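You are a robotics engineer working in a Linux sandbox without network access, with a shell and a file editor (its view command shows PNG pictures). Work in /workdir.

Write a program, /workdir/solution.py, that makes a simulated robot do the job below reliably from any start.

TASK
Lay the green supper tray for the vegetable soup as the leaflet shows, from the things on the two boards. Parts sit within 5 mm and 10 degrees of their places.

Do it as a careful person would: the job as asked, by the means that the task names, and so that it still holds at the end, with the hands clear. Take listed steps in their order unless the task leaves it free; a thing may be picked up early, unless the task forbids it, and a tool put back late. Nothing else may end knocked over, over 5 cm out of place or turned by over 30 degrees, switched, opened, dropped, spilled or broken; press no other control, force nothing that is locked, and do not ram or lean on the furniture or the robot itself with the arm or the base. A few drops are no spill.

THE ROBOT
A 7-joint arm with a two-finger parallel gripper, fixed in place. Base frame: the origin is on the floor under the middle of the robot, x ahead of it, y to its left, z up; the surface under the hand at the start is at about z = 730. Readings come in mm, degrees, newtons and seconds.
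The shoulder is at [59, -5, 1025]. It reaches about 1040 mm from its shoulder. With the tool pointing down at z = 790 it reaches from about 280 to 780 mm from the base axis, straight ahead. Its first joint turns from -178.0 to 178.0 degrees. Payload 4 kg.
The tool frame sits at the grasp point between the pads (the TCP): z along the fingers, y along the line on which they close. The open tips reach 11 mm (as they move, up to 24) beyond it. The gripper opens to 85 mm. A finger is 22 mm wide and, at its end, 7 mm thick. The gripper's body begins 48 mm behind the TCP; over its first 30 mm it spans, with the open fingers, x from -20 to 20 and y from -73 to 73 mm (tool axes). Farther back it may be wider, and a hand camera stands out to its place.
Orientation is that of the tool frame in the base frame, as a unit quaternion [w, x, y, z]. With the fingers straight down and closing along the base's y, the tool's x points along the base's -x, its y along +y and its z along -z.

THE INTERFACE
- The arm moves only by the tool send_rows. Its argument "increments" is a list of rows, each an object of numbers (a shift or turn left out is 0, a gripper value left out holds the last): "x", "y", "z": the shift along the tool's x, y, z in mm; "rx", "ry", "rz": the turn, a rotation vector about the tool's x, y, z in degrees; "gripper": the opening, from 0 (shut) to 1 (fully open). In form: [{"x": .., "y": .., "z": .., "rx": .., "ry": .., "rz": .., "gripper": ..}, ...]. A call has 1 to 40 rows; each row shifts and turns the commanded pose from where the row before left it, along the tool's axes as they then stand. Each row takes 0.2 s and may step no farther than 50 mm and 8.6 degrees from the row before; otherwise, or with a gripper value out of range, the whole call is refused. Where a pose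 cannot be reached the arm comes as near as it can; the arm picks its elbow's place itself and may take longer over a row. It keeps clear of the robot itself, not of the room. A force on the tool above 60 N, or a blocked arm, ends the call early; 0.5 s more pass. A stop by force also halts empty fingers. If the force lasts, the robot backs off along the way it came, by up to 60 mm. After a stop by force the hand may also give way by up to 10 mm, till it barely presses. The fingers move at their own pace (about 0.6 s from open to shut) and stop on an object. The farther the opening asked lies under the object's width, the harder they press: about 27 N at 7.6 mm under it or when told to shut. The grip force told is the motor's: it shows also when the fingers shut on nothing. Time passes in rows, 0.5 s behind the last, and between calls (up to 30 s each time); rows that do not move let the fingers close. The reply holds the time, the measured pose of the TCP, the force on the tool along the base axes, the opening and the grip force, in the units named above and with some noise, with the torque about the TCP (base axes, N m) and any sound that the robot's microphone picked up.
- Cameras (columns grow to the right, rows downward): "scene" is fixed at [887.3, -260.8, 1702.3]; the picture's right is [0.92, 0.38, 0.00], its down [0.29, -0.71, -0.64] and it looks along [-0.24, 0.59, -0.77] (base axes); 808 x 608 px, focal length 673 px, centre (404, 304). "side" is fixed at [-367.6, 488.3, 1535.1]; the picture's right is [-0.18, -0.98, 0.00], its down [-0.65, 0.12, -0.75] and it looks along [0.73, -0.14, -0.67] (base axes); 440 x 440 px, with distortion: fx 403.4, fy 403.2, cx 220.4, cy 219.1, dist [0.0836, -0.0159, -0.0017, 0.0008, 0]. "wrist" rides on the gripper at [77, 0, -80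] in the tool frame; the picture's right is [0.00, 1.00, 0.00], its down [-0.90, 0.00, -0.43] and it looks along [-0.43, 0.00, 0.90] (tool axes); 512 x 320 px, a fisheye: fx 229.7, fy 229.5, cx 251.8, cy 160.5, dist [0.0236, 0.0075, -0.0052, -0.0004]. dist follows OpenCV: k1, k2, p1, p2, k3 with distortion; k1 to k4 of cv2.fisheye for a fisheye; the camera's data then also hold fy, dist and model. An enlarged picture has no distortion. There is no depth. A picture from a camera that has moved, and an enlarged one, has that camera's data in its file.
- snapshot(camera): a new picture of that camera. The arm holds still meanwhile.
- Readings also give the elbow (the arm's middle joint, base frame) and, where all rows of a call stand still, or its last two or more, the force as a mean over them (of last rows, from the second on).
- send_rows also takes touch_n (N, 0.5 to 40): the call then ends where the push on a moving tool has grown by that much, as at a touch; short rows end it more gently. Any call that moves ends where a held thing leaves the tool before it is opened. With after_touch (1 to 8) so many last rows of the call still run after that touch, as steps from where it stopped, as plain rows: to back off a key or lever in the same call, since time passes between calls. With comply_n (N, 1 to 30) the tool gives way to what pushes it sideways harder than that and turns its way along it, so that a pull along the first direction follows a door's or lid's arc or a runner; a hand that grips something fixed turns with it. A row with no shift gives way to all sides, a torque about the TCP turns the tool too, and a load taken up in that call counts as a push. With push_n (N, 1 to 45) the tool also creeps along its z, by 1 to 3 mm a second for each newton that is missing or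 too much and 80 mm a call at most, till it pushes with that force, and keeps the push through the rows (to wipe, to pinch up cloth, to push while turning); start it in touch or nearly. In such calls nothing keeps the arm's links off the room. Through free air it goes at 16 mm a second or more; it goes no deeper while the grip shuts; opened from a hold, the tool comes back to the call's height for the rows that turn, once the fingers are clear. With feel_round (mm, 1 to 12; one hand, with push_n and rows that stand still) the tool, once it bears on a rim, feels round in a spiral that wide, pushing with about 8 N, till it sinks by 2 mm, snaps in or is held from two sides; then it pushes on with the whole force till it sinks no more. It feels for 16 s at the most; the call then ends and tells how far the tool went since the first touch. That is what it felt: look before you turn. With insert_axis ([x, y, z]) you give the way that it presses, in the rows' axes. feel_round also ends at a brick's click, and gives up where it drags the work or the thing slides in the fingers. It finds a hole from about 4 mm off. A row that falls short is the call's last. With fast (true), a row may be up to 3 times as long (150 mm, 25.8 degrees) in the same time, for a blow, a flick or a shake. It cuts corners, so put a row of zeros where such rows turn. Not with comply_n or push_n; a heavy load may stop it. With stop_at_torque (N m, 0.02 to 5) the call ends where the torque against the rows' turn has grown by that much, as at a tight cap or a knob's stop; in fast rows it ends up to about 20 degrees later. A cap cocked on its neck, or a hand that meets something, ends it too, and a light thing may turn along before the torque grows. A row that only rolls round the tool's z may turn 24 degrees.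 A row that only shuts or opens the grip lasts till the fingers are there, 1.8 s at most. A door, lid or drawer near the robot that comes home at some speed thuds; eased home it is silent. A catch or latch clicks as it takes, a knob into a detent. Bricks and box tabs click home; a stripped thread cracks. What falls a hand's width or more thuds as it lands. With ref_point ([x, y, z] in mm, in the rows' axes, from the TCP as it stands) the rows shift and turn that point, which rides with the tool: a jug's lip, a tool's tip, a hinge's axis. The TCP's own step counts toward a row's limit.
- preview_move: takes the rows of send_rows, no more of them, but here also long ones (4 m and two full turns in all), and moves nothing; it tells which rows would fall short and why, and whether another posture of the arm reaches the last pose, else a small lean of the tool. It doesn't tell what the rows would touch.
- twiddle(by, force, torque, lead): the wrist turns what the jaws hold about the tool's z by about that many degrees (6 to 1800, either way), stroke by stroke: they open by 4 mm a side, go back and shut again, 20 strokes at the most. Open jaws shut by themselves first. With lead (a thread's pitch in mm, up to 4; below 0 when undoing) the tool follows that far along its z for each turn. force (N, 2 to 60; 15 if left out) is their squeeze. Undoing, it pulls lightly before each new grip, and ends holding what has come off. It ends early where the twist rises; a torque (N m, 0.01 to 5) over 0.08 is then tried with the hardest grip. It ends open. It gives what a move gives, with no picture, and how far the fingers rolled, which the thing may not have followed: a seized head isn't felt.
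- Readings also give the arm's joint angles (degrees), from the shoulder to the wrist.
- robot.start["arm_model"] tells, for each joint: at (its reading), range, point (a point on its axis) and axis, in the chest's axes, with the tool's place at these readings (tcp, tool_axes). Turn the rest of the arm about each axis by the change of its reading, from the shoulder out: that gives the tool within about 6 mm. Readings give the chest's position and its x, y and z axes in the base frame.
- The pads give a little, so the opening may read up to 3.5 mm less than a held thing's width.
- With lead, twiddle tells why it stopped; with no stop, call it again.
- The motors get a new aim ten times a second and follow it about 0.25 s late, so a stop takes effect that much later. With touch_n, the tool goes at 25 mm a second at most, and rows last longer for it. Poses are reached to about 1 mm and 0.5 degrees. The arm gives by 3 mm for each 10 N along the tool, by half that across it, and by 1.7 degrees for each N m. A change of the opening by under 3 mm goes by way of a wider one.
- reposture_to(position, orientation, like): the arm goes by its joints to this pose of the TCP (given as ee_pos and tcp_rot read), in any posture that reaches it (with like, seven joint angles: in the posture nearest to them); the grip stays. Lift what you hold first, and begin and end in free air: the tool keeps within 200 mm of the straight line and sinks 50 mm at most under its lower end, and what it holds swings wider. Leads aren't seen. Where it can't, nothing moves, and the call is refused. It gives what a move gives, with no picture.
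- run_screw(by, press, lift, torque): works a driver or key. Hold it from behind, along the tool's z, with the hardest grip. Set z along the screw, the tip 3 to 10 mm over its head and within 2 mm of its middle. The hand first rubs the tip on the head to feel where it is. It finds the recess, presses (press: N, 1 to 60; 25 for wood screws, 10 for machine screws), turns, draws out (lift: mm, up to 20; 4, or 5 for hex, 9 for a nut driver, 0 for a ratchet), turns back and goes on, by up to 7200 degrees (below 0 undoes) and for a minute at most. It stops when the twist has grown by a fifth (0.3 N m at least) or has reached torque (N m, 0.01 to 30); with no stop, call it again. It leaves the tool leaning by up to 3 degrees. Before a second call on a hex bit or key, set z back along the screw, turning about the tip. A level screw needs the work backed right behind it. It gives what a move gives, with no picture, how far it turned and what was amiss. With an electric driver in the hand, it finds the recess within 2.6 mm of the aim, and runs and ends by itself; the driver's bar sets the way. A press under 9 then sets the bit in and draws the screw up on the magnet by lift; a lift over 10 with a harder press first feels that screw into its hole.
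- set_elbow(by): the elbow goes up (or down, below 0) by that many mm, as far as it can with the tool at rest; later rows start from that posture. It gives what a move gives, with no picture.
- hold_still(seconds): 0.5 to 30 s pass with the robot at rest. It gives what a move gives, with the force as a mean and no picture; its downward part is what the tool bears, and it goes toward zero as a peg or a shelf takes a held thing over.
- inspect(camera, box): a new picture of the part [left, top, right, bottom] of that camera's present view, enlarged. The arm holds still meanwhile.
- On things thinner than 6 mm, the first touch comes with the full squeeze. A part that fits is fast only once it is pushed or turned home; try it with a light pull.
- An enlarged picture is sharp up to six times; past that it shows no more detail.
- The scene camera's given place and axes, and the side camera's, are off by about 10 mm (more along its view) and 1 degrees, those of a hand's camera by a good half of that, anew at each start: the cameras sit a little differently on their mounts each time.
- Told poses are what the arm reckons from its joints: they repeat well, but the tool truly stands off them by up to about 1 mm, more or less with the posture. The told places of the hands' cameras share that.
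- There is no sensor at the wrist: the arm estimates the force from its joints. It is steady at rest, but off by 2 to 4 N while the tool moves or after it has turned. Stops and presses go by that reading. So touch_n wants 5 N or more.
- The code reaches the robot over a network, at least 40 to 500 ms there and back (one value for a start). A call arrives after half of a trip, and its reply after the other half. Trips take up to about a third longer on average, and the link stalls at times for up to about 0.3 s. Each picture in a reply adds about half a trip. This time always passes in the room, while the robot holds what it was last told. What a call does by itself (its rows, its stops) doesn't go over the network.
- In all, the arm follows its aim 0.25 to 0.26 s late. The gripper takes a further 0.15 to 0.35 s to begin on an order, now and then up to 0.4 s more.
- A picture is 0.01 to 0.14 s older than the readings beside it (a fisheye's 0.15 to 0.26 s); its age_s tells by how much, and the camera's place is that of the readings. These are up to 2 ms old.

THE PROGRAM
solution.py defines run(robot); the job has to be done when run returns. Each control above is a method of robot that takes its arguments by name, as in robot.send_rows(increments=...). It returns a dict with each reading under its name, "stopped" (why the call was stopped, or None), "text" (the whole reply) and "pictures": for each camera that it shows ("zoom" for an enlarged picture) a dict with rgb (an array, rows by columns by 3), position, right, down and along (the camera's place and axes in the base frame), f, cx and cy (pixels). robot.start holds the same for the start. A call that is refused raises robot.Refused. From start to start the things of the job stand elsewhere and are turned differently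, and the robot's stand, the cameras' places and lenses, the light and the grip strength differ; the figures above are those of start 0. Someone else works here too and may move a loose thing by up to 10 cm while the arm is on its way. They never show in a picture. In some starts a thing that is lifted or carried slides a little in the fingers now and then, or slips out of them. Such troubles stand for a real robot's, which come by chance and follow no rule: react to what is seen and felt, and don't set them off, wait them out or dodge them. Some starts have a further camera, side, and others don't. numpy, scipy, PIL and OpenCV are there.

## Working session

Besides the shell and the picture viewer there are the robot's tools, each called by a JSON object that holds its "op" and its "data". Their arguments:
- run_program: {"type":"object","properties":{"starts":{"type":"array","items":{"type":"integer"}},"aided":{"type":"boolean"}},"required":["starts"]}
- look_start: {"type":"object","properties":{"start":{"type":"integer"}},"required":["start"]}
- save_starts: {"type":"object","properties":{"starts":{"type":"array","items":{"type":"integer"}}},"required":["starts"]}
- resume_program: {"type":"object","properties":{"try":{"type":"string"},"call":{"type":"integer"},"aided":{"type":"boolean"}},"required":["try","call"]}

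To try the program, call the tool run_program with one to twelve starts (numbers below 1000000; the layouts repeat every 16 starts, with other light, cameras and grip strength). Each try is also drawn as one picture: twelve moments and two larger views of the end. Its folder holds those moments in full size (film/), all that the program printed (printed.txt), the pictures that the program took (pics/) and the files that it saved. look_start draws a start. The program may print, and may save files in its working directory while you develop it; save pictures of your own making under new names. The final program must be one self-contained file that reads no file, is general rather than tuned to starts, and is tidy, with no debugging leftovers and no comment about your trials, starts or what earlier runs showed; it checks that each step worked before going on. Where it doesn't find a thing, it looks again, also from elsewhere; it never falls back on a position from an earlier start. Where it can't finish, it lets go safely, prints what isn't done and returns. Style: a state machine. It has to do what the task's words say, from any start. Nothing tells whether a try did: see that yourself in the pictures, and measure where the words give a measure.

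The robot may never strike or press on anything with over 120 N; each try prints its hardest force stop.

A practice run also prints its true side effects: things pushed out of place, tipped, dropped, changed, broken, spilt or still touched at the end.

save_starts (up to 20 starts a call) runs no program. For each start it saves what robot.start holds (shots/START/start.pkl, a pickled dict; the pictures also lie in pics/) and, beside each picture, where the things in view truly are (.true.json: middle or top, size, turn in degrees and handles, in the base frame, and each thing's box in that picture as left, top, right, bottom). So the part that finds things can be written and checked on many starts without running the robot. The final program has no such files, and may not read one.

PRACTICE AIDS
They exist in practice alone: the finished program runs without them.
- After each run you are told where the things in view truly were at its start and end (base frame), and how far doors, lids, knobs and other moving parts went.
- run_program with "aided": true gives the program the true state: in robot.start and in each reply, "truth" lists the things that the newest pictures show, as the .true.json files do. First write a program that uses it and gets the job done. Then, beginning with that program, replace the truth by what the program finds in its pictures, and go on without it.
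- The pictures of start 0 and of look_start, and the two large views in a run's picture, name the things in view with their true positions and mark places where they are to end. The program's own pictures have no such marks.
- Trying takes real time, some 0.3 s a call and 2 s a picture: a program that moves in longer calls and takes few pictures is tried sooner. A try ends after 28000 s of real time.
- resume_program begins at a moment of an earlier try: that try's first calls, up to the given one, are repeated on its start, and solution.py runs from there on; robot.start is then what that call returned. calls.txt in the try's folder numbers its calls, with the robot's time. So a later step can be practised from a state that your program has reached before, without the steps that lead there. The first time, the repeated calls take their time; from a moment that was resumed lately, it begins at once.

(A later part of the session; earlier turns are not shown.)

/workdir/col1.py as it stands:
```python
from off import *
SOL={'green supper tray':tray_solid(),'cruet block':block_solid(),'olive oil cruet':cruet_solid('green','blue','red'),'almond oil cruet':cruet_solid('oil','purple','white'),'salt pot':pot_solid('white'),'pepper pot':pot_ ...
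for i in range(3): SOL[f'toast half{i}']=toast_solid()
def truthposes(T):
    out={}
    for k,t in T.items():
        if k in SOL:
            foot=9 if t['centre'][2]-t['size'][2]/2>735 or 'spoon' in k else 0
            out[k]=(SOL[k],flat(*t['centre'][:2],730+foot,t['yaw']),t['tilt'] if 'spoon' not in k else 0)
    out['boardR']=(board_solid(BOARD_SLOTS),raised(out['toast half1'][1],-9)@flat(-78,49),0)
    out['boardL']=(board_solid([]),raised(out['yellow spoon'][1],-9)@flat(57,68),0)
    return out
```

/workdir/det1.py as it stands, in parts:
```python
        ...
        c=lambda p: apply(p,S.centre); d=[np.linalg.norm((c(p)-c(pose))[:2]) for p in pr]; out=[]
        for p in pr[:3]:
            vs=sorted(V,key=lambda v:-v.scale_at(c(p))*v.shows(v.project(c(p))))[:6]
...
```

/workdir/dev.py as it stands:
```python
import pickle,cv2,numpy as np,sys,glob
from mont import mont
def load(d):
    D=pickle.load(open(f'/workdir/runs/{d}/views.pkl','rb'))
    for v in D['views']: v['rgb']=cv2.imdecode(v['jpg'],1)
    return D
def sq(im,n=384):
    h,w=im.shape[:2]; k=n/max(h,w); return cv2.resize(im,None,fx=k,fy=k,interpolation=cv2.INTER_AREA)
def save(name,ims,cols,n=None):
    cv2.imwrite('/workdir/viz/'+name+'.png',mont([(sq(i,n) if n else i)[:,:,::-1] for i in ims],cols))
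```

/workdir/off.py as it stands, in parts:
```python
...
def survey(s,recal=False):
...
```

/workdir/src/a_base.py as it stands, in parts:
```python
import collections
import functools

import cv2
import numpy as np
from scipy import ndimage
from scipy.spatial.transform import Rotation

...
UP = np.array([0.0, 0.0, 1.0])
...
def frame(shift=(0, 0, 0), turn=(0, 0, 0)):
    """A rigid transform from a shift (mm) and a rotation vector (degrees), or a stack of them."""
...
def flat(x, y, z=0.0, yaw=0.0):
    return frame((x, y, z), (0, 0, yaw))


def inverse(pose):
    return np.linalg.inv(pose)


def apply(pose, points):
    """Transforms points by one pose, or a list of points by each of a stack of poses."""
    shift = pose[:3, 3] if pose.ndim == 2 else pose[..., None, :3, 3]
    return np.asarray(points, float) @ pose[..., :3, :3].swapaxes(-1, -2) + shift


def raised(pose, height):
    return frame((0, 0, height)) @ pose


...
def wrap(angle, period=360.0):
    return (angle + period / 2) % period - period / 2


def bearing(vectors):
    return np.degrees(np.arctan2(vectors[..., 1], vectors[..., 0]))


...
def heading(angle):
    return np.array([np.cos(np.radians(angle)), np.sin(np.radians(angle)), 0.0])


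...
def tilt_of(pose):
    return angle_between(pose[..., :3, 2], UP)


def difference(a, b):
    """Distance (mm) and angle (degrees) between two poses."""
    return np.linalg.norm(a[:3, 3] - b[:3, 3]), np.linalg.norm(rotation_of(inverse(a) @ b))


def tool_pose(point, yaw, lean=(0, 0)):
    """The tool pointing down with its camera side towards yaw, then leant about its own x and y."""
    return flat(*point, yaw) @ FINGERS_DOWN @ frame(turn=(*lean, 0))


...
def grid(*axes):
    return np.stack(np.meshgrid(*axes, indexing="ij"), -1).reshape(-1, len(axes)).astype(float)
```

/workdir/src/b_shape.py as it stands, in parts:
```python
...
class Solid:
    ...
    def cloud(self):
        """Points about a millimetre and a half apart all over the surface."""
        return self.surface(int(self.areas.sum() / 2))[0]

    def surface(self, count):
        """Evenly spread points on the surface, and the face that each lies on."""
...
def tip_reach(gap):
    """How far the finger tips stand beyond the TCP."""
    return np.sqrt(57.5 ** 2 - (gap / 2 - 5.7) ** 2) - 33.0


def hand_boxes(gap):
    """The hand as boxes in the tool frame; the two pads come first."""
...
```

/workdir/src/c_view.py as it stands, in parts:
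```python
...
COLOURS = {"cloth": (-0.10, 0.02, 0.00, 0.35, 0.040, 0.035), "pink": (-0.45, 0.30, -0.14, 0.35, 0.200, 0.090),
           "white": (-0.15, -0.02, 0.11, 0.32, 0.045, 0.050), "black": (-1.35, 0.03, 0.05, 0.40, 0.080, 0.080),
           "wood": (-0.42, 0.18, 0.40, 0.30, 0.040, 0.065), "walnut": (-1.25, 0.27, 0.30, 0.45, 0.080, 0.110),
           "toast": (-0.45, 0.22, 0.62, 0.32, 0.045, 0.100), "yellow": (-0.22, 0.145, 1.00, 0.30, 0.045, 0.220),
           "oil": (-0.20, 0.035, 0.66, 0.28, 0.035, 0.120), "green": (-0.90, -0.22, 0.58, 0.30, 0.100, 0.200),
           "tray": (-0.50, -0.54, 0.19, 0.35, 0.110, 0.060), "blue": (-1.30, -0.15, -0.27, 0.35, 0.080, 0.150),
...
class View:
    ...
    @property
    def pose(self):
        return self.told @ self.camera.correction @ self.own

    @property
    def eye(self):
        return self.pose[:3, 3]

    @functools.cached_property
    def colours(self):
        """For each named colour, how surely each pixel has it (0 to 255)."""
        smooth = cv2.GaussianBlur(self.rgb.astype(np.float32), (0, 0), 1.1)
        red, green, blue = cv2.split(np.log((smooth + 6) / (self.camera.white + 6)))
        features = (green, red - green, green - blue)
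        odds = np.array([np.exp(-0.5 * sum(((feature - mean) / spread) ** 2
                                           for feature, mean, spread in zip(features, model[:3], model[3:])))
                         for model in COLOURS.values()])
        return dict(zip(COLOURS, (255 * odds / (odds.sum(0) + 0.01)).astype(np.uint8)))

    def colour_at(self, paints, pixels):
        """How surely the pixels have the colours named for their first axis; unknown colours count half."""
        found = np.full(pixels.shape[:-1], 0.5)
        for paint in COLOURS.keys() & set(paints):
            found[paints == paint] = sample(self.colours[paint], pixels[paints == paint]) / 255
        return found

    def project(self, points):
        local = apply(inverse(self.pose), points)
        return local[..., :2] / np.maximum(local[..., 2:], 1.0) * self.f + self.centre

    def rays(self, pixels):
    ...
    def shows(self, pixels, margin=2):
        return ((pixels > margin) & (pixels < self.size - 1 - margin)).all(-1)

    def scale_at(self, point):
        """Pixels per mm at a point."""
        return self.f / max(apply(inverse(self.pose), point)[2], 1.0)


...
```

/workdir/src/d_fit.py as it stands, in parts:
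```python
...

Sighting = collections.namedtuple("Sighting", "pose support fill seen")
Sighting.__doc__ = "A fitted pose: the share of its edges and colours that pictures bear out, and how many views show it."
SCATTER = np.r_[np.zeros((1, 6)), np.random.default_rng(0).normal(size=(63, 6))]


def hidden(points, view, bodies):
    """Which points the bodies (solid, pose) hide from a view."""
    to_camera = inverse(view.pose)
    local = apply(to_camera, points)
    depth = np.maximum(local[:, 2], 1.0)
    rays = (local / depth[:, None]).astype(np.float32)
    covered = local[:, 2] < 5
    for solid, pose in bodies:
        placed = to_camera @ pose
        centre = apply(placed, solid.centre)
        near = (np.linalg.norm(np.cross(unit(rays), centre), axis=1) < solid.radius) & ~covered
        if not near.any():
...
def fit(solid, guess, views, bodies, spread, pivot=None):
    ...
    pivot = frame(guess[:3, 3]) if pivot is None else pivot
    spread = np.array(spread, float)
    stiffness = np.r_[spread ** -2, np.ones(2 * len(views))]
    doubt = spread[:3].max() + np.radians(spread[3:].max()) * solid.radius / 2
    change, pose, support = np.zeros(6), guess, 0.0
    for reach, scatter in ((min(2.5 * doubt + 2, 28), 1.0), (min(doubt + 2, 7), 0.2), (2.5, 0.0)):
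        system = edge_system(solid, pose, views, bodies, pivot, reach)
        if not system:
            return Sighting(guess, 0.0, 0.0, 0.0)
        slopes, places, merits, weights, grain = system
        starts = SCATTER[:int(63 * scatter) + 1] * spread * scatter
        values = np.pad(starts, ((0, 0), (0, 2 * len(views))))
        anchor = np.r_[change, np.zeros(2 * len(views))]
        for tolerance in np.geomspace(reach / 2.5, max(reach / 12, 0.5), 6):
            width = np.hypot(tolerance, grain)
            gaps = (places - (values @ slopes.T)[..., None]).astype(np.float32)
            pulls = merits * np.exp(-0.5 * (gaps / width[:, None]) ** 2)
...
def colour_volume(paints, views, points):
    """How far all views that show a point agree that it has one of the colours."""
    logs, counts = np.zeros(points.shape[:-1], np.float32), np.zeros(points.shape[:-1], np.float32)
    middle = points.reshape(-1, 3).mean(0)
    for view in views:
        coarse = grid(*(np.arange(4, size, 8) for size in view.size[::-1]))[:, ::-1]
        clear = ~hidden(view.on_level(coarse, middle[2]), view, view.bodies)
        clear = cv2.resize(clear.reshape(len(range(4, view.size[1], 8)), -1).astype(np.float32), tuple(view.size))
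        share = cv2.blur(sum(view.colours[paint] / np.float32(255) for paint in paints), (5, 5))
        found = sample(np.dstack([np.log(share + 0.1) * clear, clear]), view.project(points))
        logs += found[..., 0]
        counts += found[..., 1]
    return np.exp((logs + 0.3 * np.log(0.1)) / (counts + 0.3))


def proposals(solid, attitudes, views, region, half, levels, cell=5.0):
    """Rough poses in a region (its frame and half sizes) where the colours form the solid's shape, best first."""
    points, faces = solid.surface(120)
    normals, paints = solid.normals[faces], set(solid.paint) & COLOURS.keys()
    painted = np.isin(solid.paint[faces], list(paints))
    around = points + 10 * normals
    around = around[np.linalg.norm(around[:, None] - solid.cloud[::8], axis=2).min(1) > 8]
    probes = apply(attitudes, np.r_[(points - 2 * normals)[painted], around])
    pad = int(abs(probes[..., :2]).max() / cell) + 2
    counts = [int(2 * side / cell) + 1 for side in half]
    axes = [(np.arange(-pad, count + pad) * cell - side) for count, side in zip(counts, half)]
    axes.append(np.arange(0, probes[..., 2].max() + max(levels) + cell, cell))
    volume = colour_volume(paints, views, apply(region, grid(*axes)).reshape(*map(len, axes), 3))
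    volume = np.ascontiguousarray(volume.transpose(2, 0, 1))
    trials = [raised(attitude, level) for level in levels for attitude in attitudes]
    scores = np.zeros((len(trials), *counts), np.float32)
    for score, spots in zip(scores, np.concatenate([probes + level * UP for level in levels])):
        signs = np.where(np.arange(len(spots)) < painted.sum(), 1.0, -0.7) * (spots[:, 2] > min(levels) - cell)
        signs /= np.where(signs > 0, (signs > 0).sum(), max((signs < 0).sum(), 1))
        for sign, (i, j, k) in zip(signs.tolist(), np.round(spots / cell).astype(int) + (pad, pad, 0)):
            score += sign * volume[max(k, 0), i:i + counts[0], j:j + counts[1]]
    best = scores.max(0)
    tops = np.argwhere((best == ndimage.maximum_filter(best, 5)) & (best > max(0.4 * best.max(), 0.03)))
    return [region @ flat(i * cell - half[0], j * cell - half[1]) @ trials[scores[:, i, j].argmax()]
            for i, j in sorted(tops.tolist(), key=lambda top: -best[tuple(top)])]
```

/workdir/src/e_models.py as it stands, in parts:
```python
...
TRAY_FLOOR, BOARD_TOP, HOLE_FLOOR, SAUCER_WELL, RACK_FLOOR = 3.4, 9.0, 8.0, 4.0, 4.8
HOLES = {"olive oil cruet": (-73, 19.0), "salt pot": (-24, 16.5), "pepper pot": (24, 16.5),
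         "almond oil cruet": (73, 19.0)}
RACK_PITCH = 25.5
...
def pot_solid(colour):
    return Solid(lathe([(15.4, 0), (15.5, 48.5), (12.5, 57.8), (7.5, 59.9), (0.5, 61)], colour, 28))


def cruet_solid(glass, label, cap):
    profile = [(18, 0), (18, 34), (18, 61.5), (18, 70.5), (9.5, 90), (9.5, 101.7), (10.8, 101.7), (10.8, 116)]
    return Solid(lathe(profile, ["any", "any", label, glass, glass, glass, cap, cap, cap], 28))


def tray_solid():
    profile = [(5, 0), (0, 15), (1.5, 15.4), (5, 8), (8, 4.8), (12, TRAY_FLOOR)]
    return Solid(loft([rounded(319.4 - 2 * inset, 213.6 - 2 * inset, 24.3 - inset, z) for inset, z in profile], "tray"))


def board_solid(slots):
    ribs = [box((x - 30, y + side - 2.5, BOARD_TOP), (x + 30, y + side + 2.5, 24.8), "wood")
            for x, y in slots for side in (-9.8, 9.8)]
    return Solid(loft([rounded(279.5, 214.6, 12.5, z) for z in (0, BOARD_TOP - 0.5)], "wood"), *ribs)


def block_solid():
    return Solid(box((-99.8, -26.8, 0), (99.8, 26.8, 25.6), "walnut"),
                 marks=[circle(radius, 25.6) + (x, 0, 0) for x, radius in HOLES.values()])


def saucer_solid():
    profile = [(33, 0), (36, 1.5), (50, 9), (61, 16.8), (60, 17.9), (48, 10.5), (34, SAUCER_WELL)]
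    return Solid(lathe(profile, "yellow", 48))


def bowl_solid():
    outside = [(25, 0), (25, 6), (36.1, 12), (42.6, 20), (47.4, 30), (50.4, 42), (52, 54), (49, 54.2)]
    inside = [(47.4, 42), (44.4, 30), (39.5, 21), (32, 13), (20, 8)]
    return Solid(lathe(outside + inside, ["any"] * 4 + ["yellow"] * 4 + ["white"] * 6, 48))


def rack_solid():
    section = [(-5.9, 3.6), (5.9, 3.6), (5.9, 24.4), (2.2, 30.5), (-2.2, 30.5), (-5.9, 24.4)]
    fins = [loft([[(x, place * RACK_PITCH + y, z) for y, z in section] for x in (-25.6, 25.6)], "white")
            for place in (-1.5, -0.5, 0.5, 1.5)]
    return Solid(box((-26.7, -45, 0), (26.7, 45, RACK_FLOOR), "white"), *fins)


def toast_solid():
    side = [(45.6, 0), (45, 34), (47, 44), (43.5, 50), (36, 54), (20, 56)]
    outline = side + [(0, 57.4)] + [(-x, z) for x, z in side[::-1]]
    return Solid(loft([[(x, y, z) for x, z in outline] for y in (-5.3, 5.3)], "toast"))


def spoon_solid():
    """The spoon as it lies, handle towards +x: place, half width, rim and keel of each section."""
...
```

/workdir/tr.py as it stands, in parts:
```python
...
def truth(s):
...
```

```bash
cd /workdir && python3 - <<'E'
s=open('/workdir/src/d_fit.py').read()
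a=s.index('def proposals')
s=s[:a]+'''def probes(solid, attitude):
    """Points within the solid's coloured skin, and points a little beside it."""
    points, faces = solid.surface(100)
    within = apply(attitude, (points - solid.normals[faces])[solid.paint[faces] != "any"])
    beside = apply(attitude, solid.surface(3000)[0]) + 15 * heading(137.5 * np.arange(3000))
    walls = ConvexHull(apply(attitude, solid.vertices)[:, :2]).equations
    beside = beside[(beside[:, :2] @ walls[:, :2].T + walls[:, 2]).max(1) > 6]
    return within, beside[::len(beside) // 60 + 1]


def proposals(solid, attitudes, views, region, half, levels, cell=5.0):
    """Rough poses in a region (its frame and half sizes) where the colours form the solid's shape, best first."""
    corners = apply(attitudes, solid.vertices)
    pad = int((abs(corners[..., :2]).max() + 15) / cell) + 2
    counts = [int(2 * side / cell) + 1 for side in half]
    axes = [np.arange(-pad, count + pad) * cell - side for count, side in zip(counts, half)]
    axes.append(np.arange(0, corners[..., 2].max() + max(levels) + 2 * cell, cell))
    points = apply(region, grid(*axes)).reshape(*map(len, axes), 3)
    volume = np.ascontiguousarray(colour_volume(COLOURS.keys() & set(solid.paint), views, points).transpose(2, 0, 1))

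    def mean_at(spots):
        cells = np.round(spots / cell).astype(int) + (pad, pad, 0)
        return sum(volume[max(k, 0), i:i + counts[0], j:j + counts[1]] for i, j, k in cells) / len(cells)

    trials, scores = [], []
    for attitude in attitudes:
        within, beside = probes(solid, attitude)
        trials += [raised(attitude, level) for level in levels]
        scores += [mean_at(within + level * UP) - 0.7 * mean_at(beside + level * UP) for level in levels]
    best, choice = np.max(scores, axis=0), np.argmax(scores, axis=0)
    tops = np.argwhere((best == ndimage.maximum_filter(best, 5)) & (best > max(0.4 * best.max(), 0.05)))
    return [region @ flat(i * cell - half[0], j * cell - half[1]) @ trials[choice[i, j]]
            for i, j in sorted(tops.tolist(), key=lambda top: -best[tuple(top)])]

'''
open('/workdir/src/d_fit.py','w').write(s)
s=open('/workdir/src/a_base.py').read()
s=s.replace("from scipy.spatial.transform","from scipy.spatial import ConvexHull\nfrom scipy.spatial.transform")
s=s.replace("    return np.array([np.cos(np.radians(angle)), np.sin(np.radians(angle)), 0.0])","    angle = np.radians(angle)\n    return np.stack([np.cos(angle), np.sin(angle), np.zeros_like(angle)], -1)")
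open('/workdir/src/a_base.py','w').write(s)
E
sed -i 's/for p in pr\[:3\]/for p in pr[:2]/' det1.py; python3 det1.py 16 25 | cut -c1-150
```

```text
start 16 0.3
  upper tray 6 rank 0 5 0.4+0.1s [ 0.4  1.2 -0.7] y-0.3 t0.8/0 s0.53 f0.92 n4.9 | X s0.14 f0.68
  ruet block 7 rank 0 4 0.4+0.2s [ 0.3  0.7 -0.5] y-0.1 t0.3/0 s0.77 f0.79 n5.6 | X s0.38 f0.62
   oil cruet 1 rank 0 3 0.5+0.1s [ 0.7  0.9 -1.1] y0.0 t0.6/0 s0.46 f0.73 n6.0
  salt pot   22 rank 0 4 0.3+0.2s [0.9 0.2 0.5] y-0.0 t1.1/0 s0.54 f0.77 n6.0 | X s0.34 f0.86
  pepper pot 7 rank 0 4 0.3+0.2s [-0.2  0.3 -1.3] y-0.0 t1.3/0 s0.53 f0.55 n4.8 | X s0.15 f0.42
   oil cruet 35 rank 0 2 0.5+0.2s [ 0.6  0.8 -1. ] y0.0 t0.2/0 s0.56 f0.77 n6.0 | X s0.08 f0.12
  low saucer 2 rank 0 14 0.2+0.2s [ 0.6  0.7 -0.2] y0.0 t0.7/0 s0.63 f0.88 n5.3 | X s0.16 f0.52
  ellow bowl 21 rank 1 4 0.3+0.2s X s0.14 f0.27 | [ 0.4  0.9 -0.2] y0.0 t1.5/0 s0.41 f0.82 n4.6
  toast rack 17 rank 0 2 0.3+0.2s [-0.2  1.1 -0.4] y-0.1 t0.5/0 s0.58 f0.86 n6.0 | X s0.12 f0.65
  oast half1 4 rank 1 4 0.4+0.2s X s0.45 f0.61 | [ 0.3  1.5 -1. ] y0.1 t1.7/0 s0.46 f0.53 n5.0
  llow spoon 7 rank 0 7 0.4+0.2s [ 0.3  1.5 -0.9] y-0.3 t1.2/0 s0.75 f0.80 n6.0 | X s0.21 f0.82
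  boardR     95 rank 2 9 0.5+0.3s X s0.07 f0.33 | X s0.07 f0.40
  boardL     67 rank 2 5 0.3+0.2s X s0.48 f0.40 | X s0.10 f0.40
start 25 0.3
  upper tray 5 rank 0 5 0.4+0.1s [-6.1  9.4 -2.9] y-1.4 t1.6/0 s0.51 f0.94 n4.9 | X s0.21 f0.74
  ruet block 2 rank 0 4 0.4+0.3s [-2.1 -0.6  0.2] y-0.3 t0.5/0 s0.73 f0.75 n5.6 | X s0.11 f0.29
   oil cruet 1 rank 0 6 0.9+0.1s [-2.1 -0.8  0.8] y-0.0 t1.2/0 s0.43 f0.65 n3.5
  salt pot   29 rank 0 1 0.8+0.5s [-1.2  0.8  0.7] y0.0 t3.2/0 s0.60 f0.79 n6.0 | X s0.28 f0.71
  pepper pot 4 rank 0 1 0.5+0.1s [-2.3  1.1 -0.6] y0.0 t2.7/0 s0.41 f0.45 n5.0 | X s0.10 f0.40
   oil cruet 34 rank 0 4 0.7+0.2s [-1.1  0.  -0. ] y0.0 t0.5/0 s0.57 f0.77 n6.0 | X s0.09 f0.07
  low saucer 1 rank 0 24 0.3+0.1s X s0.46 f0.83
  ellow bowl 38 rank 1 8 0.5+0.2s X s0.14 f0.26 | [-0.5 -1.5  0.5] y0.0 t0.5/0 s0.36 f0.75 n5.8
  toast rack 12 rank 0 2 0.3+0.2s [-0.3 -1.   1. ] y-0.2 t1.4/0 s0.52 f0.85 n6.0 | X s0.17 f0.69
  oast half1 5 rank 1 8 0.6+0.4s X s0.45 f0.73 | [-1.4 -0.5  0.4] y-0.3 t0.4/0 s0.36 f0.64 n5.5
  llow spoon 6 rank 0 6 0.4+0.2s [-0.1 -0.2  0.7] y-0.3 t1.4/0 s0.78 f0.85 n6.0 | X s0.22 f0.88
  boardR     46 rank 6 15 0.4+0.2s X s0.23 f0.51 | X s0.09 f0.46
  boardL     39 rank 0 9 0.3+0.2s [0.3 1.8 2.7] y0.1 t1.8/0 s0.35 f0.53 n6.0 | X s0.28 f0.54
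```

```bash
cd /workdir && python3 - <<'E'
s=open('/workdir/src/d_fit.py').read()
s=s.replace("np.log(share + 0.1) * clear","share ** POW * clear").replace("    return np.exp((logs + 0.3 * np.log(0.1)) / (counts + 0.3))","    return (logs / (counts + 0.3)) ** POW2")
s=s.replace("- 0.7 * mean_at(beside","- RING * mean_at(beside")
s+="\nPOW,POW2,RING=1,1,.7\n"
open('/workdir/src/d_fit.py','w').write(s)
E
cat > det2.py <<'E'
import off
from col1 import *
def att(period): return np.array([flat(0,0,0,y) for y in np.arange(0,max(period,1),10)])
PER={'green supper tray':180,'boardR':360,'boardL':180,'cruet block':180,'toast rack':180,'yellow spoon':360,'toast half1':180}
res={}
for s in map(int,sys.argv[1:]):
    V,T,z,arm=survey(s); P=truthposes(T); F=P['green supper tray'][1]
    for k,(S,pose,tl) in P.items():
        if k in('toast half0','toast half2'): continue
        for cfg in ((1,1,.7),(1,2,.7),(.5,2,1)):
            off.POW,off.POW2,off.RING=cfg
            pr=proposals(S,att(PER.get(k,0)),V,F@flat(0,50),(560,230),[0] if 'tray' in k else [5])
            c=lambda p: apply(p,S.centre); d=[np.linalg.norm((c(p)-c(pose))[:2]) for p in pr[:12]]
            res.setdefault((k,cfg),[]).append(f'{np.argmin(d)}/{min(d):.0f}')
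for k in res: print(k[0][:10].ljust(10),str(k[1]).ljust(12),' '.join(x.ljust(5) for x in res[k]))
E
python3 det2.py 16 17 18 19 20 21 22 23 > /tmp/a.txt & python3 det2.py 24 25 26 27 28 29 30 31 > /tmp/b.txt; wait; paste /tmp/a.txt <(cut -c24- /tmp/b.txt)
```

```text
green supp (1, 1, 0.7)  0/5   0/5   0/5   0/5   0/0   0/5   0/7   0/7  	 0/5   0/5   0/5   0/5   0/5   0/7   0/5   0/0  
green supp (1, 2, 0.7)  0/5   0/5   0/7   0/5   0/0   0/5   0/7   0/7  	 0/7   0/10  0/5   0/5   0/5   0/7   0/5   0/5  
green supp (0.5, 2, 1)  0/5   0/0   0/5   0/5   0/0   0/5   0/7   0/7  	 0/7   0/5   0/5   0/5   0/5   0/7   0/0   0/5  
cruet bloc (1, 1, 0.7)  0/4   0/1   0/4   0/5   0/0   0/3   0/1   0/4  	 0/1   0/4   0/4   0/6   0/4   0/7   0/3   0/5  
cruet bloc (1, 2, 0.7)  0/4   0/1   0/9   0/5   0/0   0/3   0/1   0/4  	 0/1   0/4   0/4   0/7   0/4   0/1   0/3   0/5  
cruet bloc (0.5, 2, 1)  0/4   0/1   0/2   0/2   0/0   0/3   0/1   0/4  	 0/1   0/4   0/4   0/2   0/4   0/7   0/3   0/5  
olive oil  (1, 1, 0.7)  0/3   0/7   0/0   0/4   0/5   0/3   0/5   0/6  	 0/2   0/13  0/1   0/2   0/14  0/4   0/2   0/3  
olive oil  (1, 2, 0.7)  0/3   0/7   0/0   0/3   0/5   0/3   0/5   0/6  	 0/2   0/6   0/1   0/2   0/14  0/2   0/2   0/3  
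olive oil  (0.5, 2, 1)  0/3   0/7   0/0   0/4   0/5   0/3   0/5   0/6  	 0/2   0/6   0/1   0/2   0/7   0/4   0/2   0/3  
salt pot   (1, 1, 0.7)  0/4   0/4   0/1   0/6   0/2   0/4   0/3   0/6  	 0/1   0/1   0/4   0/3   0/1   1/9   0/1   0/3  
salt pot   (1, 2, 0.7)  1/4   1/4   0/1   0/6   0/2   0/4   0/4   0/6  	 0/1   0/1   1/4   0/2   0/4   5/9   1/1   0/3  
salt pot   (0.5, 2, 1)  0/4   0/4   0/1   0/6   0/2   0/4   0/4   0/6  	 0/1   0/1   0/4   0/3   0/4   0/9   0/1   0/3  
pepper pot (1, 1, 0.7)  0/4   0/2   0/1   0/1   0/2   0/3   0/2   0/4  	 0/2   0/1   0/1   0/5   5/2   0/1   0/2   0/4  
pepper pot (1, 2, 0.7)  0/4   0/2   0/1   0/1   0/2   0/2   0/2   0/3  	 0/2   0/5   0/1   0/1   5/2   4/1   0/2   0/2  
pepper pot (0.5, 2, 1)  0/4   0/2   0/1   0/1   0/2   0/3   0/2   0/3  	 0/2   0/1   0/1   0/5   2/2   0/1   0/2   0/4  
almond oil (1, 1, 0.7)  0/2   0/3   0/2   0/3   0/2   0/5   0/2   0/1  	 0/3   0/4   0/2   0/2   0/4   2/5   0/3   1/3  
almond oil (1, 2, 0.7)  0/2   0/3   0/2   0/3   1/2   0/5   1/2   0/1  	 0/3   0/4   0/2   0/2   0/4   11/5  1/3   1/3  
almond oil (0.5, 2, 1)  0/2   0/3   0/2   0/3   0/2   0/5   0/2   0/1  	 0/3   0/4   0/2   0/2   0/4   2/5   0/3   0/3  
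yellow sau (1, 1, 0.7)  0/9   0/6   0/11  0/7   0/3   0/9   0/5   0/22 	 0/9   0/17  0/11  0/7   0/6   0/13  0/4   0/5  
yellow sau (1, 2, 0.7)  0/14  0/6   0/11  0/12  0/3   0/9   0/10  0/27 	 0/14  0/28  0/18  0/7   0/6   0/22  0/14  0/9  
yellow sau (0.5, 2, 1)  0/14  0/6   0/11  0/7   0/3   0/9   0/10  0/22 	 0/14  0/21  0/15  0/7   0/6   0/13  0/12  0/5  
yellow bow (1, 1, 0.7)  0/8   1/6   1/8   1/17  0/4   1/9   2/6   0/13 	 1/6   1/8   1/9   1/6   1/14  0/10  0/5   1/7  
yellow bow (1, 2, 0.7)  1/8   1/6   1/7   1/21  1/4   1/9   1/21  1/11 	 1/7   2/8   2/9   1/10  1/14  0/10  1/5   1/7  
yellow bow (0.5, 2, 1)  0/4   1/6   1/7   1/17  0/4   1/9   1/6   0/13 	 1/6   1/8   1/9   1/6   1/14  0/10  0/5   1/7  
toast rack (1, 1, 0.7)  0/2   0/3   0/2   0/5   0/4   0/5   0/4   0/2  	 0/6   0/2   0/9   0/5   0/3   1/2   0/3   0/1  
toast rack (1, 2, 0.7)  0/2   0/3   0/2   0/5   0/4   0/5   0/4   0/6  	 0/6   0/2   0/5   0/5   0/3   2/3   0/3   0/1  
toast rack (0.5, 2, 1)  0/2   0/3   0/2   0/1   0/4   0/5   0/4   0/2  	 0/6   0/2   0/5   0/5   0/3   1/2   0/3   0/1  
toast half (1, 1, 0.7)  1/4   2/1   1/3   1/3   2/3   2/5   1/4   2/4  	 1/5   1/8   1/2   1/6   1/4   2/2   1/2   2/3  
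toast half (1, 2, 0.7)  1/4   1/1   1/3   1/3   2/3   1/5   1/4   1/4  	 1/5   1/4   1/2   1/6   1/4   2/2   0/2   1/3  
toast half (0.5, 2, 1)  1/4   1/1   1/3   1/2   2/3   1/5   0/4   1/1  	 1/5   1/8   1/2   1/6   1/4   2/6   0/2   1/3  
yellow spo (1, 1, 0.7)  0/11  0/1   0/5   0/4   0/2   0/2   0/12  0/14 	 0/7   0/6   0/4   0/0   0/6   0/7   0/1   0/4  
yellow spo (1, 2, 0.7)  0/11  0/1   0/5   1/4   1/2   1/7   0/12  1/5  	 0/7   2/6   2/4   3/0   0/2   0/7   0/1   0/1  
yellow spo (0.5, 2, 1)  0/11  0/1   0/5   0/4   0/2   0/2   0/12  0/5  	 0/7   0/6   0/4   0/0   0/6   0/7   0/1   0/4  
boardR     (1, 1, 0.7)  2/6   7/1   0/5   9/3   0/7   4/13  7/9   0/5  	 0/5   4/10  0/3   7/8   0/2   9/1   0/5   3/7  
boardR     (1, 2, 0.7)  3/9   11/50 0/11  11/4  0/5   2/20  7/11  0/10 	 0/5   6/644 0/7   7/8   0/2   7/21  1/5   5/9  
boardR     (0.5, 2, 1)  3/11  8/1   0/5   10/7  0/5   7/13  4/11  0/5  	 0/5   6/15  0/3   6/8   0/2   8/1   0/5   6/7  
boardL     (1, 1, 0.7)  2/4   0/7   5/3   0/8   1/5   1/7   0/7   4/9  	 6/16  0/5   9/9   1/2   1/6   0/10  7/1   3/11 
boardL     (1, 2, 0.7)  6/19  0/4   8/3   1/10  2/5   1/5   0/9   9/8  	 8/19  0/5   11/13 0/2   1/6   0/10  10/51 1/14 
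boardL     (0.5, 2, 1)  2/25  0/7   2/3   0/11  2/5   1/5   0/7   4/4  	 5/16  0/5   8/9   0/6   0/6   0/10  9/1   2/11 
```

```bash
cd /workdir && python3 - <<'E'
s=open('/workdir/src/d_fit.py').read()
s=s.replace("share ** POW * clear","np.sqrt(share.clip(0)) * clear").replace("(logs / (counts + 0.3)) ** POW2","(roots / (counts + 0.3)) ** 2").replace("- RING * mean_at(beside","- mean_at(beside").replace("\nPOW,POW2,RING=1,1,.7\n","").replace("logs","roots")
s=s.replace('''Sighting = collections.namedtuple("Sighting", "pose support fill seen")
Sighting.__doc__ = "A fitted pose: the share of its edges and colours that pictures bear out, and how many views show it."
SCATTER = np.r_[np.zeros((1, 6)), np.random.default_rng(0).normal(size=(63, 6))]
''','''SCATTER = np.r_[np.zeros((1, 6)), np.random.default_rng(0).normal(size=(63, 6))]


class Sighting(typing.NamedTuple):
    """A fitted pose, the shares of its edges and colours that the pictures bear out, and how many views show it."""
    pose: np.ndarray
    support: float = 0.0
    fill: float = 0.0
    seen: float = 0.0

    @property
    def merit(self):
        return self.support * min(self.fill / 0.5, 1.0)
''').replace("return Sighting(guess, 0.0, 0.0, 0.0)","return Sighting(guess)")
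open('/workdir/src/d_fit.py','w').write(s)
s=open('/workdir/src/a_base.py').read().replace("import collections\nimport functools\n","import functools\nimport typing\n")
open('/workdir/src/a_base.py','w').write(s)

s=open('/workdir/src/b_shape.py').read()
s+='''
@functools.cache
def hand_points(gap):
    """Points on the hand: a close-set group on the fingers, and one on all the rest."""
    boxes = hand_boxes(gap)
    groups = []
    for group, spacing in ((boxes[:4], 4.0), (boxes[4:], 14.0)):
        points = []
        for pose, half in group:
            spots = grid(*(np.linspace(-1, 1, int(2 * side / spacing) + 2) for side in half))
            points.append(apply(pose, half * spots[(abs(spots) == 1).sum(1) > (spacing < 10)]))
        groups.append(np.concatenate(points))
    return groups

'''
open('/workdir/src/b_shape.py','w').write(s)

s=open('/workdir/src/e_models.py').read()
s+='''
class Grip(typing.NamedTuple):
    """A way to hold a thing: the tool's pose in the thing's frame, and the finger gaps that go with it."""
    pose: np.ndarray
    width: float
    opening: float
    release: float
    run_up: float
    cost: float


def grips(spots, leans, width, opening, release, run_up, depth=0.0, side=np.eye(4)):
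    """Grips at each spot (x, y, z, cost), which comes to lie depth behind the tips; either way round, at each lean."""
    return [Grip(frame(spot) @ side @ tool_pose((0, 0, 0), yaw, (0, lean)) @ frame((0, 0, depth - tip_reach(width))),
                 width, opening, release, run_up, cost + (lean / 40) ** 2)
            for *spot, cost in spots for yaw in (0, 180) for lean in leans]


def level_grips(spots, leans, *gaps, side=np.eye(4)):
    """Grips whose lowest pad corners come down to the spots."""
    return [grip for lean in leans for grip in
            grips([(x, y, z + 11 * abs(np.sin(np.radians(lean))), cost) for x, y, z, cost in spots], [lean], *gaps,
                  side=side)]


class Thing:
    """Something on the table. It looks the same when turned by its period; a round one has period 0."""

    def __init__(self, name, solid, period, holds=(), support=None, place=None, sunk=0.0, may_lie=False):
        self.name, self.solid, self.period, self.grips = name, solid, period, holds
        self.support, self.place, self.sunk, self.may_lie = support, place, sunk, may_lie
        self.pose = None

    @property
    def centre(self):
        return apply(self.pose, self.solid.centre)

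    @property
    def goal(self):
        return self.support.pose @ self.place

    @property
    def turns(self):
        """The turns about its axis that leave it looking the same."""
        return np.array([flat(0, 0, 0, yaw) for yaw in range(0, 360, self.period or 10)])

    def attitudes(self, fallen):
        """The ways in which it may rest on level ground at the origin."""
        rests = [flat(0, 0, 0, yaw) for yaw in range(0, self.period or 1, 10)]
        if fallen and self.may_lie:
            lying = frame((0, 0, self.solid.high[1]), (90, 0, 0)) @ frame(-self.solid.centre)
            rests += [flat(0, 0, 0, yaw) @ lying for yaw in range(0, 360, 12)]
        return np.array(rests)

    def nearest_turn(self, pose, model):
        """The look-alike of a pose that is most like the model pose."""
        if self.period:
            return min(pose @ self.turns, key=lambda turned: difference(turned, model)[1])
        return pose @ flat(0, 0, 0, bearing((inverse(pose) @ model)[:3, 0]))

    def offset(self, pose):
        """How far (mm) and by what angle (degrees) it is off a pose."""
        own = self.nearest_turn(self.pose, pose)
        marks = [(0, 0, 0), self.solid.centre]
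        return np.linalg.norm(apply(own, marks) - apply(pose, marks), axis=1).max(), difference(own, pose)[1]


def supper_things():
    """The tray, the two boards, and the parts in the order of the leaflet with their places."""
    leans, steep, crosswise = range(-45, 46, 15), range(-60, 61, 15), flat(0, 0, 0, 90)
    tray = Thing("tray", tray_solid(), 180)
    boards = [Thing("board", board_solid([]), 180) for _ in range(2)]
    block_spots = [(x, 0, 12.5, (x / 45) ** 2) for x in range(-60, 61, 15)]
    block = Thing("cruet block", block_solid(), 180, level_grips(block_spots, leans, 54, 68, 61, 32),
                  tray, flat(0, 67, TRAY_FLOOR))
    pot_grips = grips([(0, 0, 37, 0), (0, 0, 44, 0.7)], leans, 31, 45, 39, 55, 11)
    pot_grips += grips([(0, 0, 40, 1.5)], steep, 31, 45, 39, 50, 5)
    cruet_grips = grips([(0, 0, 65, 0)], leans, 36, 50, 44, 80, 11) + grips([(0, 0, 60, 1.5)], steep, 36, 50, 44, 75, 5)
    shakers = [Thing(name, solid, 0, holds, block, flat(HOLES[name][0], 0, HOLE_FLOOR), 18, may_lie=True)
               for name, solid, holds in [("salt pot", pot_solid("white"), pot_grips),
                                          ("pepper pot", pot_solid("black"), pot_grips),
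                                          ("olive oil cruet", cruet_solid("green", "blue", "red"), cruet_grips),
                                          ("almond oil cruet", cruet_solid("oil", "purple", "white"), cruet_grips)]]
    saucer_grips = grips([(0, -52.5, 12.2, 0)], [0], 4, 12, 10, 32, side=frame(turn=(50, 0, 0)))
    saucer_grips += grips([(0, -53.5, 13.2, 1)], [-20, 0, 20], 4, 12, 10, 32, side=frame(turn=(46, 0, 0)))
    saucer = Thing("saucer", saucer_solid(), 0, saucer_grips, tray, flat(-83, -31, TRAY_FLOOR))
    bowl_grips = grips([(0, -47.5, 36, 0)], leans, 4, 20, 13, 38, side=frame(turn=(10, 0, 0)))
    bowl = Thing("bowl", bowl_solid(), 0, bowl_grips, saucer, flat(0, 0, SAUCER_WELL))
    rack_spots = [(0, 0, 6, 0), (0, 0, 12, 0.5), (0, RACK_PITCH, 6, 1), (0, -RACK_PITCH, 6, 1)]
    rack = Thing("toast rack", rack_solid(), 180, level_grips(rack_spots, leans, 53, 68, 61, 42, side=crosswise),
                 tray, flat(98, -31, TRAY_FLOOR))
    toast_spots = [(x, 0, z, abs(x) / 20 + cost) for x in (-18, 0, 18) for z, cost in ((36, 0), (43, 0.5), (50.5, 2))]
    toasts = [Thing("toast", toast_solid(), 180, level_grips(toast_spots, leans, 11, 20, 15, 36),
                    rack, flat(0, slot * RACK_PITCH, RACK_FLOOR), 26, may_lie=True) for slot in (1, -1, 0)]
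    spoon_spots = [(12, 0, 1.2, 0), (28, 0, 1.2, 0.7)]
    spoon = Thing("spoon", spoon_solid(), 360, level_grips(spoon_spots, (-12, 0, 12), 14, 28, 21, 30),
                  tray, flat(13.3, -38, TRAY_FLOOR, -90))
    return tray, boards, [block, *shakers, saucer, bowl, rack, *toasts, spoon]

'''
open('/workdir/src/e_models.py','w').write(s)

open('/workdir/src/f_table.py','w').write('''# ---------------------------------------------------------------- what is known of the table

STRIP_DEPTH, STRIP_LENGTH = 165.0, 545.0
SURE = 0.3
SETTLED = (1.5, 1.5, 0.4, 0.3, 0.3, 1.5)
LOOSE = (3.0, 3.0, 3.0, 4.0, 4.0, 4.0)
ROUGH = (6.0, 6.0, 4.0, 6.0, 6.0, 6.0)


class Relief:
    """The height of things over the table, in a square round a point."""

    BANDS = np.r_[0:16:1, 16:64:2, 64:148:4]

    def __init__(self, things, centre, half, cell, table_z):
        self.corner, self.cell = np.array([centre[0] - half, centre[1] - half, table_z]), cell
        self.heights = np.zeros((int(2 * half / cell) + 1,) * 2, np.float32)
        for thing in things:
            i, j, z = self.cells(apply(thing.pose, thing.solid.cloud))
            np.maximum.at(self.heights, (i, j), z)
        self.heights[[0, -1]] = self.heights[:, [0, -1]] = 0
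        self.heights = cv2.morphologyEx(self.heights, cv2.MORPH_CLOSE, np.ones((3, 3)))

    def cells(self, points):
        local = points - self.corner
        i, j = np.moveaxis(np.rint(local[..., :2] / self.cell).astype(int).clip(0, len(self.heights) - 1), -1, 0)
        return i, j, local[..., 2].astype(np.float32)

    def widen(self, margin):
        size = 2 * round(margin / self.cell) + 1
        self.heights = cv2.dilate(self.heights, cv2.getStructuringElement(cv2.MORPH_ELLIPSE, (size, size)))

    def depth(self, points):
        """How far points lie under the relief."""
        i, j, z = self.cells(points)
        return self.heights[i, j] - z

    @functools.cached_property
    def distances(self):
        return np.array([cv2.distanceTransform((self.heights < band + 0.5).astype(np.uint8), cv2.DIST_L2, 5)
                         for band in self.BANDS]).clip(0, 100) * self.cell

    def room(self, points):
        """The level distance of points from anything higher than they are; their depth, negated, when inside."""
        i, j, z = self.cells(points)
        band = np.searchsorted(self.BANDS, z).clip(0, len(self.BANDS) - 1)
        depth = self.heights[i, j] - z
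        return np.where(depth > 0, -depth, self.distances[band, i, j] - self.cell / 2)


class Table:
    """Where the things stand, as far as pictures have shown."""

    def __init__(self, height):
        self.z = height
        self.tray, self.boards, self.parts = supper_things()
        self.things = [self.tray, *self.boards, *self.parts]
        self.strip = None

    def known(self, *but):
        return [thing for thing in self.things if thing.pose is not None and thing not in but]

    def relief(self, centre, half, cell, *but):
        near = [thing for thing in self.known(*but)
                if abs(thing.centre - centre)[:2].max() < half + thing.solid.radius]
        return Relief(near, centre, half, cell, self.z)

    def outskirts(self, points):
        """How far points lie beyond the strip of tray and boards, and how high other things may stand there."""
        x, y, _ = np.moveaxis(apply(inverse(self.strip), points), -1, 0)
        beyond = np.maximum(y - STRIP_DEPTH, np.minimum(abs(x) - STRIP_LENGTH, y + 60))
        return beyond, self.z + (beyond > 0) * (65 + 0.4 * beyond + 1.4 * (y - 290).clip(0)).clip(0, 320)

    def fit(self, thing, guess, views, spread, pivot=None):
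        """Fits a thing to the six views that show it best."""
        centre = apply(guess, thing.solid.centre)
        ball = centre + thing.solid.radius * grid(*[(-0.4, 0, 0.4)] * 3)
        bodies = [(other.solid, other.pose) for other in self.known(thing)
                  if np.linalg.norm(other.centre - centre) < 300]

        def worth(view):
            shown = view.shows(view.project(ball)) & ~hidden(ball, view, view.bodies)
            return shown.mean() * view.scale_at(centre) ** 0.5 * (1.5 if view.camera.on_hand else 1.0)

        return fit(thing.solid, guess, sorted(views, key=worth)[-6:], bodies, spread, pivot)

    def fit_resting(self, thing, guess, views, spread):
        """Fits a thing, and takes it to rest level unless the pictures say otherwise."""
        free = self.fit(thing, guess, views, spread)
        if free.merit < SURE / 3:
            return free
        if thing.offset_between(free.pose, guess)[0] > 4:
            free = self.fit(thing, free.pose, views, LOOSE)
        levels = [self.z] + ([self.z + BOARD_TOP, self.z + TRAY_FLOOR] if thing.support else [])
        if thing.support and thing.support.pose is not None and np.hypot(*(thing.goal - free.pose)[:2, 3]) < 20:
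            levels = [thing.goal[2, 3]]
        x, y, z = free.pose[:3, 3]
        level = min(levels, key=lambda height: abs(height - z))
        if tilt_of(free.pose) > 7 or (abs(level - z) > 4 and thing.support):
            return free
        upright = flat(x, y, level, bearing(free.pose[:3, 0]))
        resting = self.fit(thing, upright, views, SETTLED)
        return resting if resting.merit > 0.88 * free.merit or not thing.support else free

    def crowds(self, thing, pose):
        """Whether a thing at this pose would stand where another of its sort is known to be."""
        centre = apply(pose, thing.solid.centre)
        others = [other for other in self.known(thing) if bool(other.support) == bool(thing.support)]
        points = apply(pose, thing.solid.cloud[::40])
        margin = 4 if thing.support else -8
        return (Relief(others, centre, 200, 3, self.z).depth(points) > margin + 5 * bool(thing.support)).mean() > 0.6

    def search(self, thing, views, region, half, fallen=False):
        """The best sighting of a thing in a region."""
        levels = (4, 20) if fallen else (4,)
        guesses = proposals(thing.solid, thing.attitudes(fallen), views, region, half, levels)
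        guesses = [guess for guess in guesses[:30] if not self.crowds(thing, guess)][:8]
        sightings = [self.fit_resting(thing, guess, views, ROUGH) for guess in guesses]
        return sorted(sightings, key=lambda sighting: -sighting.merit)

''')
s=open('/workdir/src/e_models.py').read()
s=s.replace('''    def offset(self, pose):
        """How far (mm) and by what angle (degrees) it is off a pose."""
        own = self.nearest_turn(self.pose, pose)
''','''    def offset_between(self, own, pose):
        """How far (mm) and by what angle (degrees) one of its poses is off another."""
        own = self.nearest_turn(own, pose)
''')
open('/workdir/src/e_models.py','w').write(s)
s=open('/workdir/src/f_table.py').read()
s=s.replace('''        centre = apply(pose, thing.solid.centre)
        others = [other for other in self.known(thing) if bool(other.support) == bool(thing.support)]
        points = apply(pose, thing.solid.cloud[::40])
        margin = 4 if thing.support else -8
        return (Relief(others, centre, 200, 3, self.z).depth(points) > margin + 5 * bool(thing.support)).mean() > 0.6
''','''        points = apply(pose, thing.solid.cloud[::40])
        for other in self.known(thing, thing.support):
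            local = apply(inverse(other.pose), points)
            within = ((local > other.solid.low - 4) & (local < other.solid.high + 4)).all(1)
            if bool(other.support) == bool(thing.support) and within.mean() > 0.5:
                return True
        return False
''')
open('/workdir/src/f_table.py','w').write(s)
E
cat > det3.py <<'E'
from col1 import *
import off
NAME={'tray':'green supper tray','saucer':'yellow saucer','bowl':'yellow bowl','spoon':'yellow spoon'}
def err(t,pose,P):
    ks=[k for k in P if k.startswith({'toast':'toast half'}.get(t.name,NAME.get(t.name,t.name)))]
    c=lambda p: apply(p,t.solid.centre); k=min(ks,key=lambda k:np.linalg.norm(c(P[k][1])-c(pose)))
    return c(pose)-c(P[k][1]),wrap(bearing(pose[:3,0])-bearing(P[k][1][:3,0]),t.period or .01),P[k][2]
out={}
for s in map(int,sys.argv[1:]):
    V,T,z,arm=survey(s); P=truthposes(T); F=P['green supper tray'][1]; tb=Table(z); t0=time.time(); F=flat(*F[:2,3],z,bearing(F[:3,0])); sec={}
    for t in tb.things:
        r=tb.search(t,V,F@flat(0,50),(560,230))
        if r: t.pose=r[0].pose
        sec[t]=max([x.merit for x in r if np.linalg.norm(err(t,x.pose,P)[0])>12]+[0])
    for i,t in enumerate(tb.things):
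        r=tb.fit_resting(t,t.pose,V,LOOSE); t.pose=r.pose; d,y,tl=err(t,t.pose,P)
        out.setdefault((i,t.name),[]).append(f"{np.hypot(*d[:2]):.0f},{abs(y):.0f},{abs(tilt_of(t.pose)-tl):.0f} {100*r.merit:.0f}/{100*sec[t]:.0f}")
    pickle.dump([t.pose for t in tb.things],open(f'/tmp/poses{s}.pkl','wb'))
out[(0,'time')]=[f'{time.time()-t0:.0f}']
for k in out: print(k[1][:6].ljust(6),'|'.join(x.ljust(12) for x in out[k]))
E
export OMP_NUM_THREADS=1; python3 det3.py 16 17 18 19 20 21 22 23 > /tmp/a.txt & python3 det3.py 24 25 26 27 28 29 30 31 > /tmp/b.txt; wait; cat /tmp/a.txt /tmp/b.txt
```

```text
tray   1,0,0 57/26 |1,0,0 59/27 |1,0,0 60/29 |1,0,0 54/24 |1,0,0 63/28 |3,1,0 56/25 |1,0,0 56/26 |2,0,0 58/28 
board  1,0,0 58/15 |2,0,0 62/27 |1,0,0 64/26 |2,0,0 59/29 |2,0,0 59/17 |4,0,0 57/11 |2,0,0 58/28 |2,0,0 62/24 
board  1,0,0 58/15 |2,0,0 62/31 |1,0,0 53/28 |1,0,0 56/30 |1,0,0 50/18 |2,0,0 53/15 |1,0,0 58/29 |3,0,0 54/25 
cruet  1,0,0 76/37 |0,0,0 71/17 |1,0,1 73/18 |0,0,0 75/12 |1,0,0 76/0  |2,0,0 74/37 |0,0,0 79/38 |2,1,0 78/0  
salt p 1,0,0 53/33 |1,0,0 43/28 |1,0,0 49/29 |0,0,0 50/24 |0,0,0 66/24 |3,0,0 42/27 |0,0,1 56/27 |2,0,0 53/29 
pepper 0,0,1 53/0  |1,0,1 37/12 |0,0,1 48/0  |0,0,1 23/8  |1,0,1 49/7  |4,0,1 47/0  |1,0,1 46/0  |1,0,1 51/0  
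olive  1,0,0 46/0  |1,0,0 38/0  |1,0,0 44/0  |0,0,0 49/0  |1,0,0 39/0  |3,0,0 44/0  |1,0,1 39/0  |1,0,0 45/0  
almond 1,0,0 53/5  |0,0,0 51/4  |2,0,0 51/3  |1,0,1 53/4  |1,0,0 48/4  |2,0,0 53/3  |1,0,0 46/3  |1,0,0 52/4  
saucer 1,0,0 74/0  |1,0,0 71/0  |1,0,0 62/0  |1,0,0 68/0  |0,0,0 64/0  |2,0,0 65/0  |1,0,0 64/0  |2,0,0 59/0  
bowl   1,0,0 38/14 |1,0,0 31/8  |1,0,1 36/13 |1,0,0 30/13 |0,0,0 41/10 |2,0,0 33/10 |0,0,0 30/11 |1,0,0 36/13 
toast  1,0,0 58/20 |1,0,0 56/12 |0,0,0 55/20 |1,0,0 45/20 |1,0,0 56/12 |2,0,0 53/14 |0,0,0 47/14 |1,0,0 55/16 
toast  1,0,1 45/0  |0,0,1 47/24 |0,0,0 46/10 |1,0,0 47/0  |0,0,0 47/14 |2,0,0 44/20 |1,0,0 44/0  |1,0,0 47/21 
toast  1,0,1 45/0  |2,0,0 43/24 |1,0,0 50/12 |0,0,0 47/0  |1,0,0 45/11 |2,1,1 45/18 |1,0,0 38/0  |2,0,0 46/20 
toast  1,0,0 43/0  |1,0,0 41/21 |1,0,0 50/12 |1,0,0 45/0  |1,0,0 44/12 |3,0,0 46/19 |1,0,0 39/0  |2,0,0 42/18 
spoon  1,0,0 83/26 |0,0,0 82/28 |0,0,0 77/21 |1,0,0 83/24 |0,0,0 81/23 |3,0,0 76/18 |1,0,0 83/23 |1,0,0 74/29 
time   23          
tray   1,0,0 57/28 |1,0,0 59/29 |1,0,0 55/24 |1,0,0 51/25 |1,0,0 59/29 |2,0,0 44/34 |1,0,0 55/28 |1,0,0 55/29 
board  0,0,0 64/28 |2,0,0 52/18 |0,0,0 61/28 |1,0,0 51/16 |0,0,0 62/29 |4,0,0 49/26 |1,0,0 56/18 |3,0,0 59/20 
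board  46,90,0 39/30|1,0,0 48/20 |0,0,0 61/32 |3,0,0 49/16 |2,0,0 60/30 |1,0,0 37/16 |47,90,0 28/18|3,0,0 59/21 
cruet  0,0,0 76/0  |2,0,0 72/0  |0,0,1 75/0  |1,1,0 63/32 |0,0,1 72/29 |1,0,0 54/0  |0,0,0 77/11 |1,0,0 73/37 
salt p 1,0,0 66/24 |1,0,0 59/27 |1,0,0 46/28 |0,0,0 44/25 |1,0,1 51/33 |1,0,0 32/23 |0,0,1 57/24 |1,0,0 52/26 
pepper 1,0,1 52/0  |3,0,1 34/0  |0,0,1 56/0  |2,0,1 26/10 |1,0,1 25/18 |1,0,1 18/17 |0,0,1 44/0  |1,0,1 44/0  
olive  0,0,0 43/0  |2,0,0 42/0  |0,0,0 46/0  |2,0,0 32/0  |2,0,0 39/0  |1,0,0 15/1  |0,0,0 41/0  |0,0,0 44/0  
almond 1,0,0 53/3  |1,0,0 55/3  |1,0,0 53/5  |1,0,0 40/3  |1,0,0 46/5  |0,0,0 25/3  |0,0,0 48/4  |2,0,0 51/3  
saucer 2,0,0 72/0  |1,0,1 59/0  |0,0,0 60/0  |0,0,0 53/0  |1,0,0 72/0  |1,0,0 40/3  |2,0,1 61/0  |1,0,0 73/0  
bowl   1,0,0 38/11 |2,0,0 36/22 |0,0,0 36/12 |1,0,0 28/10 |1,0,0 30/11 |2,0,1 28/5  |1,0,0 37/7  |1,0,0 40/12 
toast  1,0,0 53/16 |1,0,0 51/16 |0,0,0 57/16 |0,0,0 36/15 |1,0,0 54/17 |1,0,0 40/29 |1,0,0 58/14 |0,0,0 52/16 
toast  0,0,0 44/0  |1,0,0 53/16 |0,0,0 49/0  |0,0,0 38/0  |1,0,3 46/19 |1,0,0 32/18 |1,0,0 46/19 |0,0,0 46/20 
toast  1,0,0 43/0  |2,0,0 39/20 |1,0,0 47/0  |2,0,0 36/0  |1,0,0 47/19 |1,0,0 29/18 |1,0,0 46/20 |1,0,0 48/22 
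toast  0,0,0 40/0  |1,0,0 42/17 |0,0,0 47/0  |2,0,0 36/0  |0,0,0 39/19 |2,0,0 26/18 |1,0,0 42/20 |1,0,0 50/18 
spoon  0,0,0 81/24 |0,0,0 78/21 |1,0,0 82/23 |1,0,0 64/0  |1,0,0 82/21 |2,0,0 67/22 |1,0,0 78/21 |2,0,0 80/21 
time   24          
```

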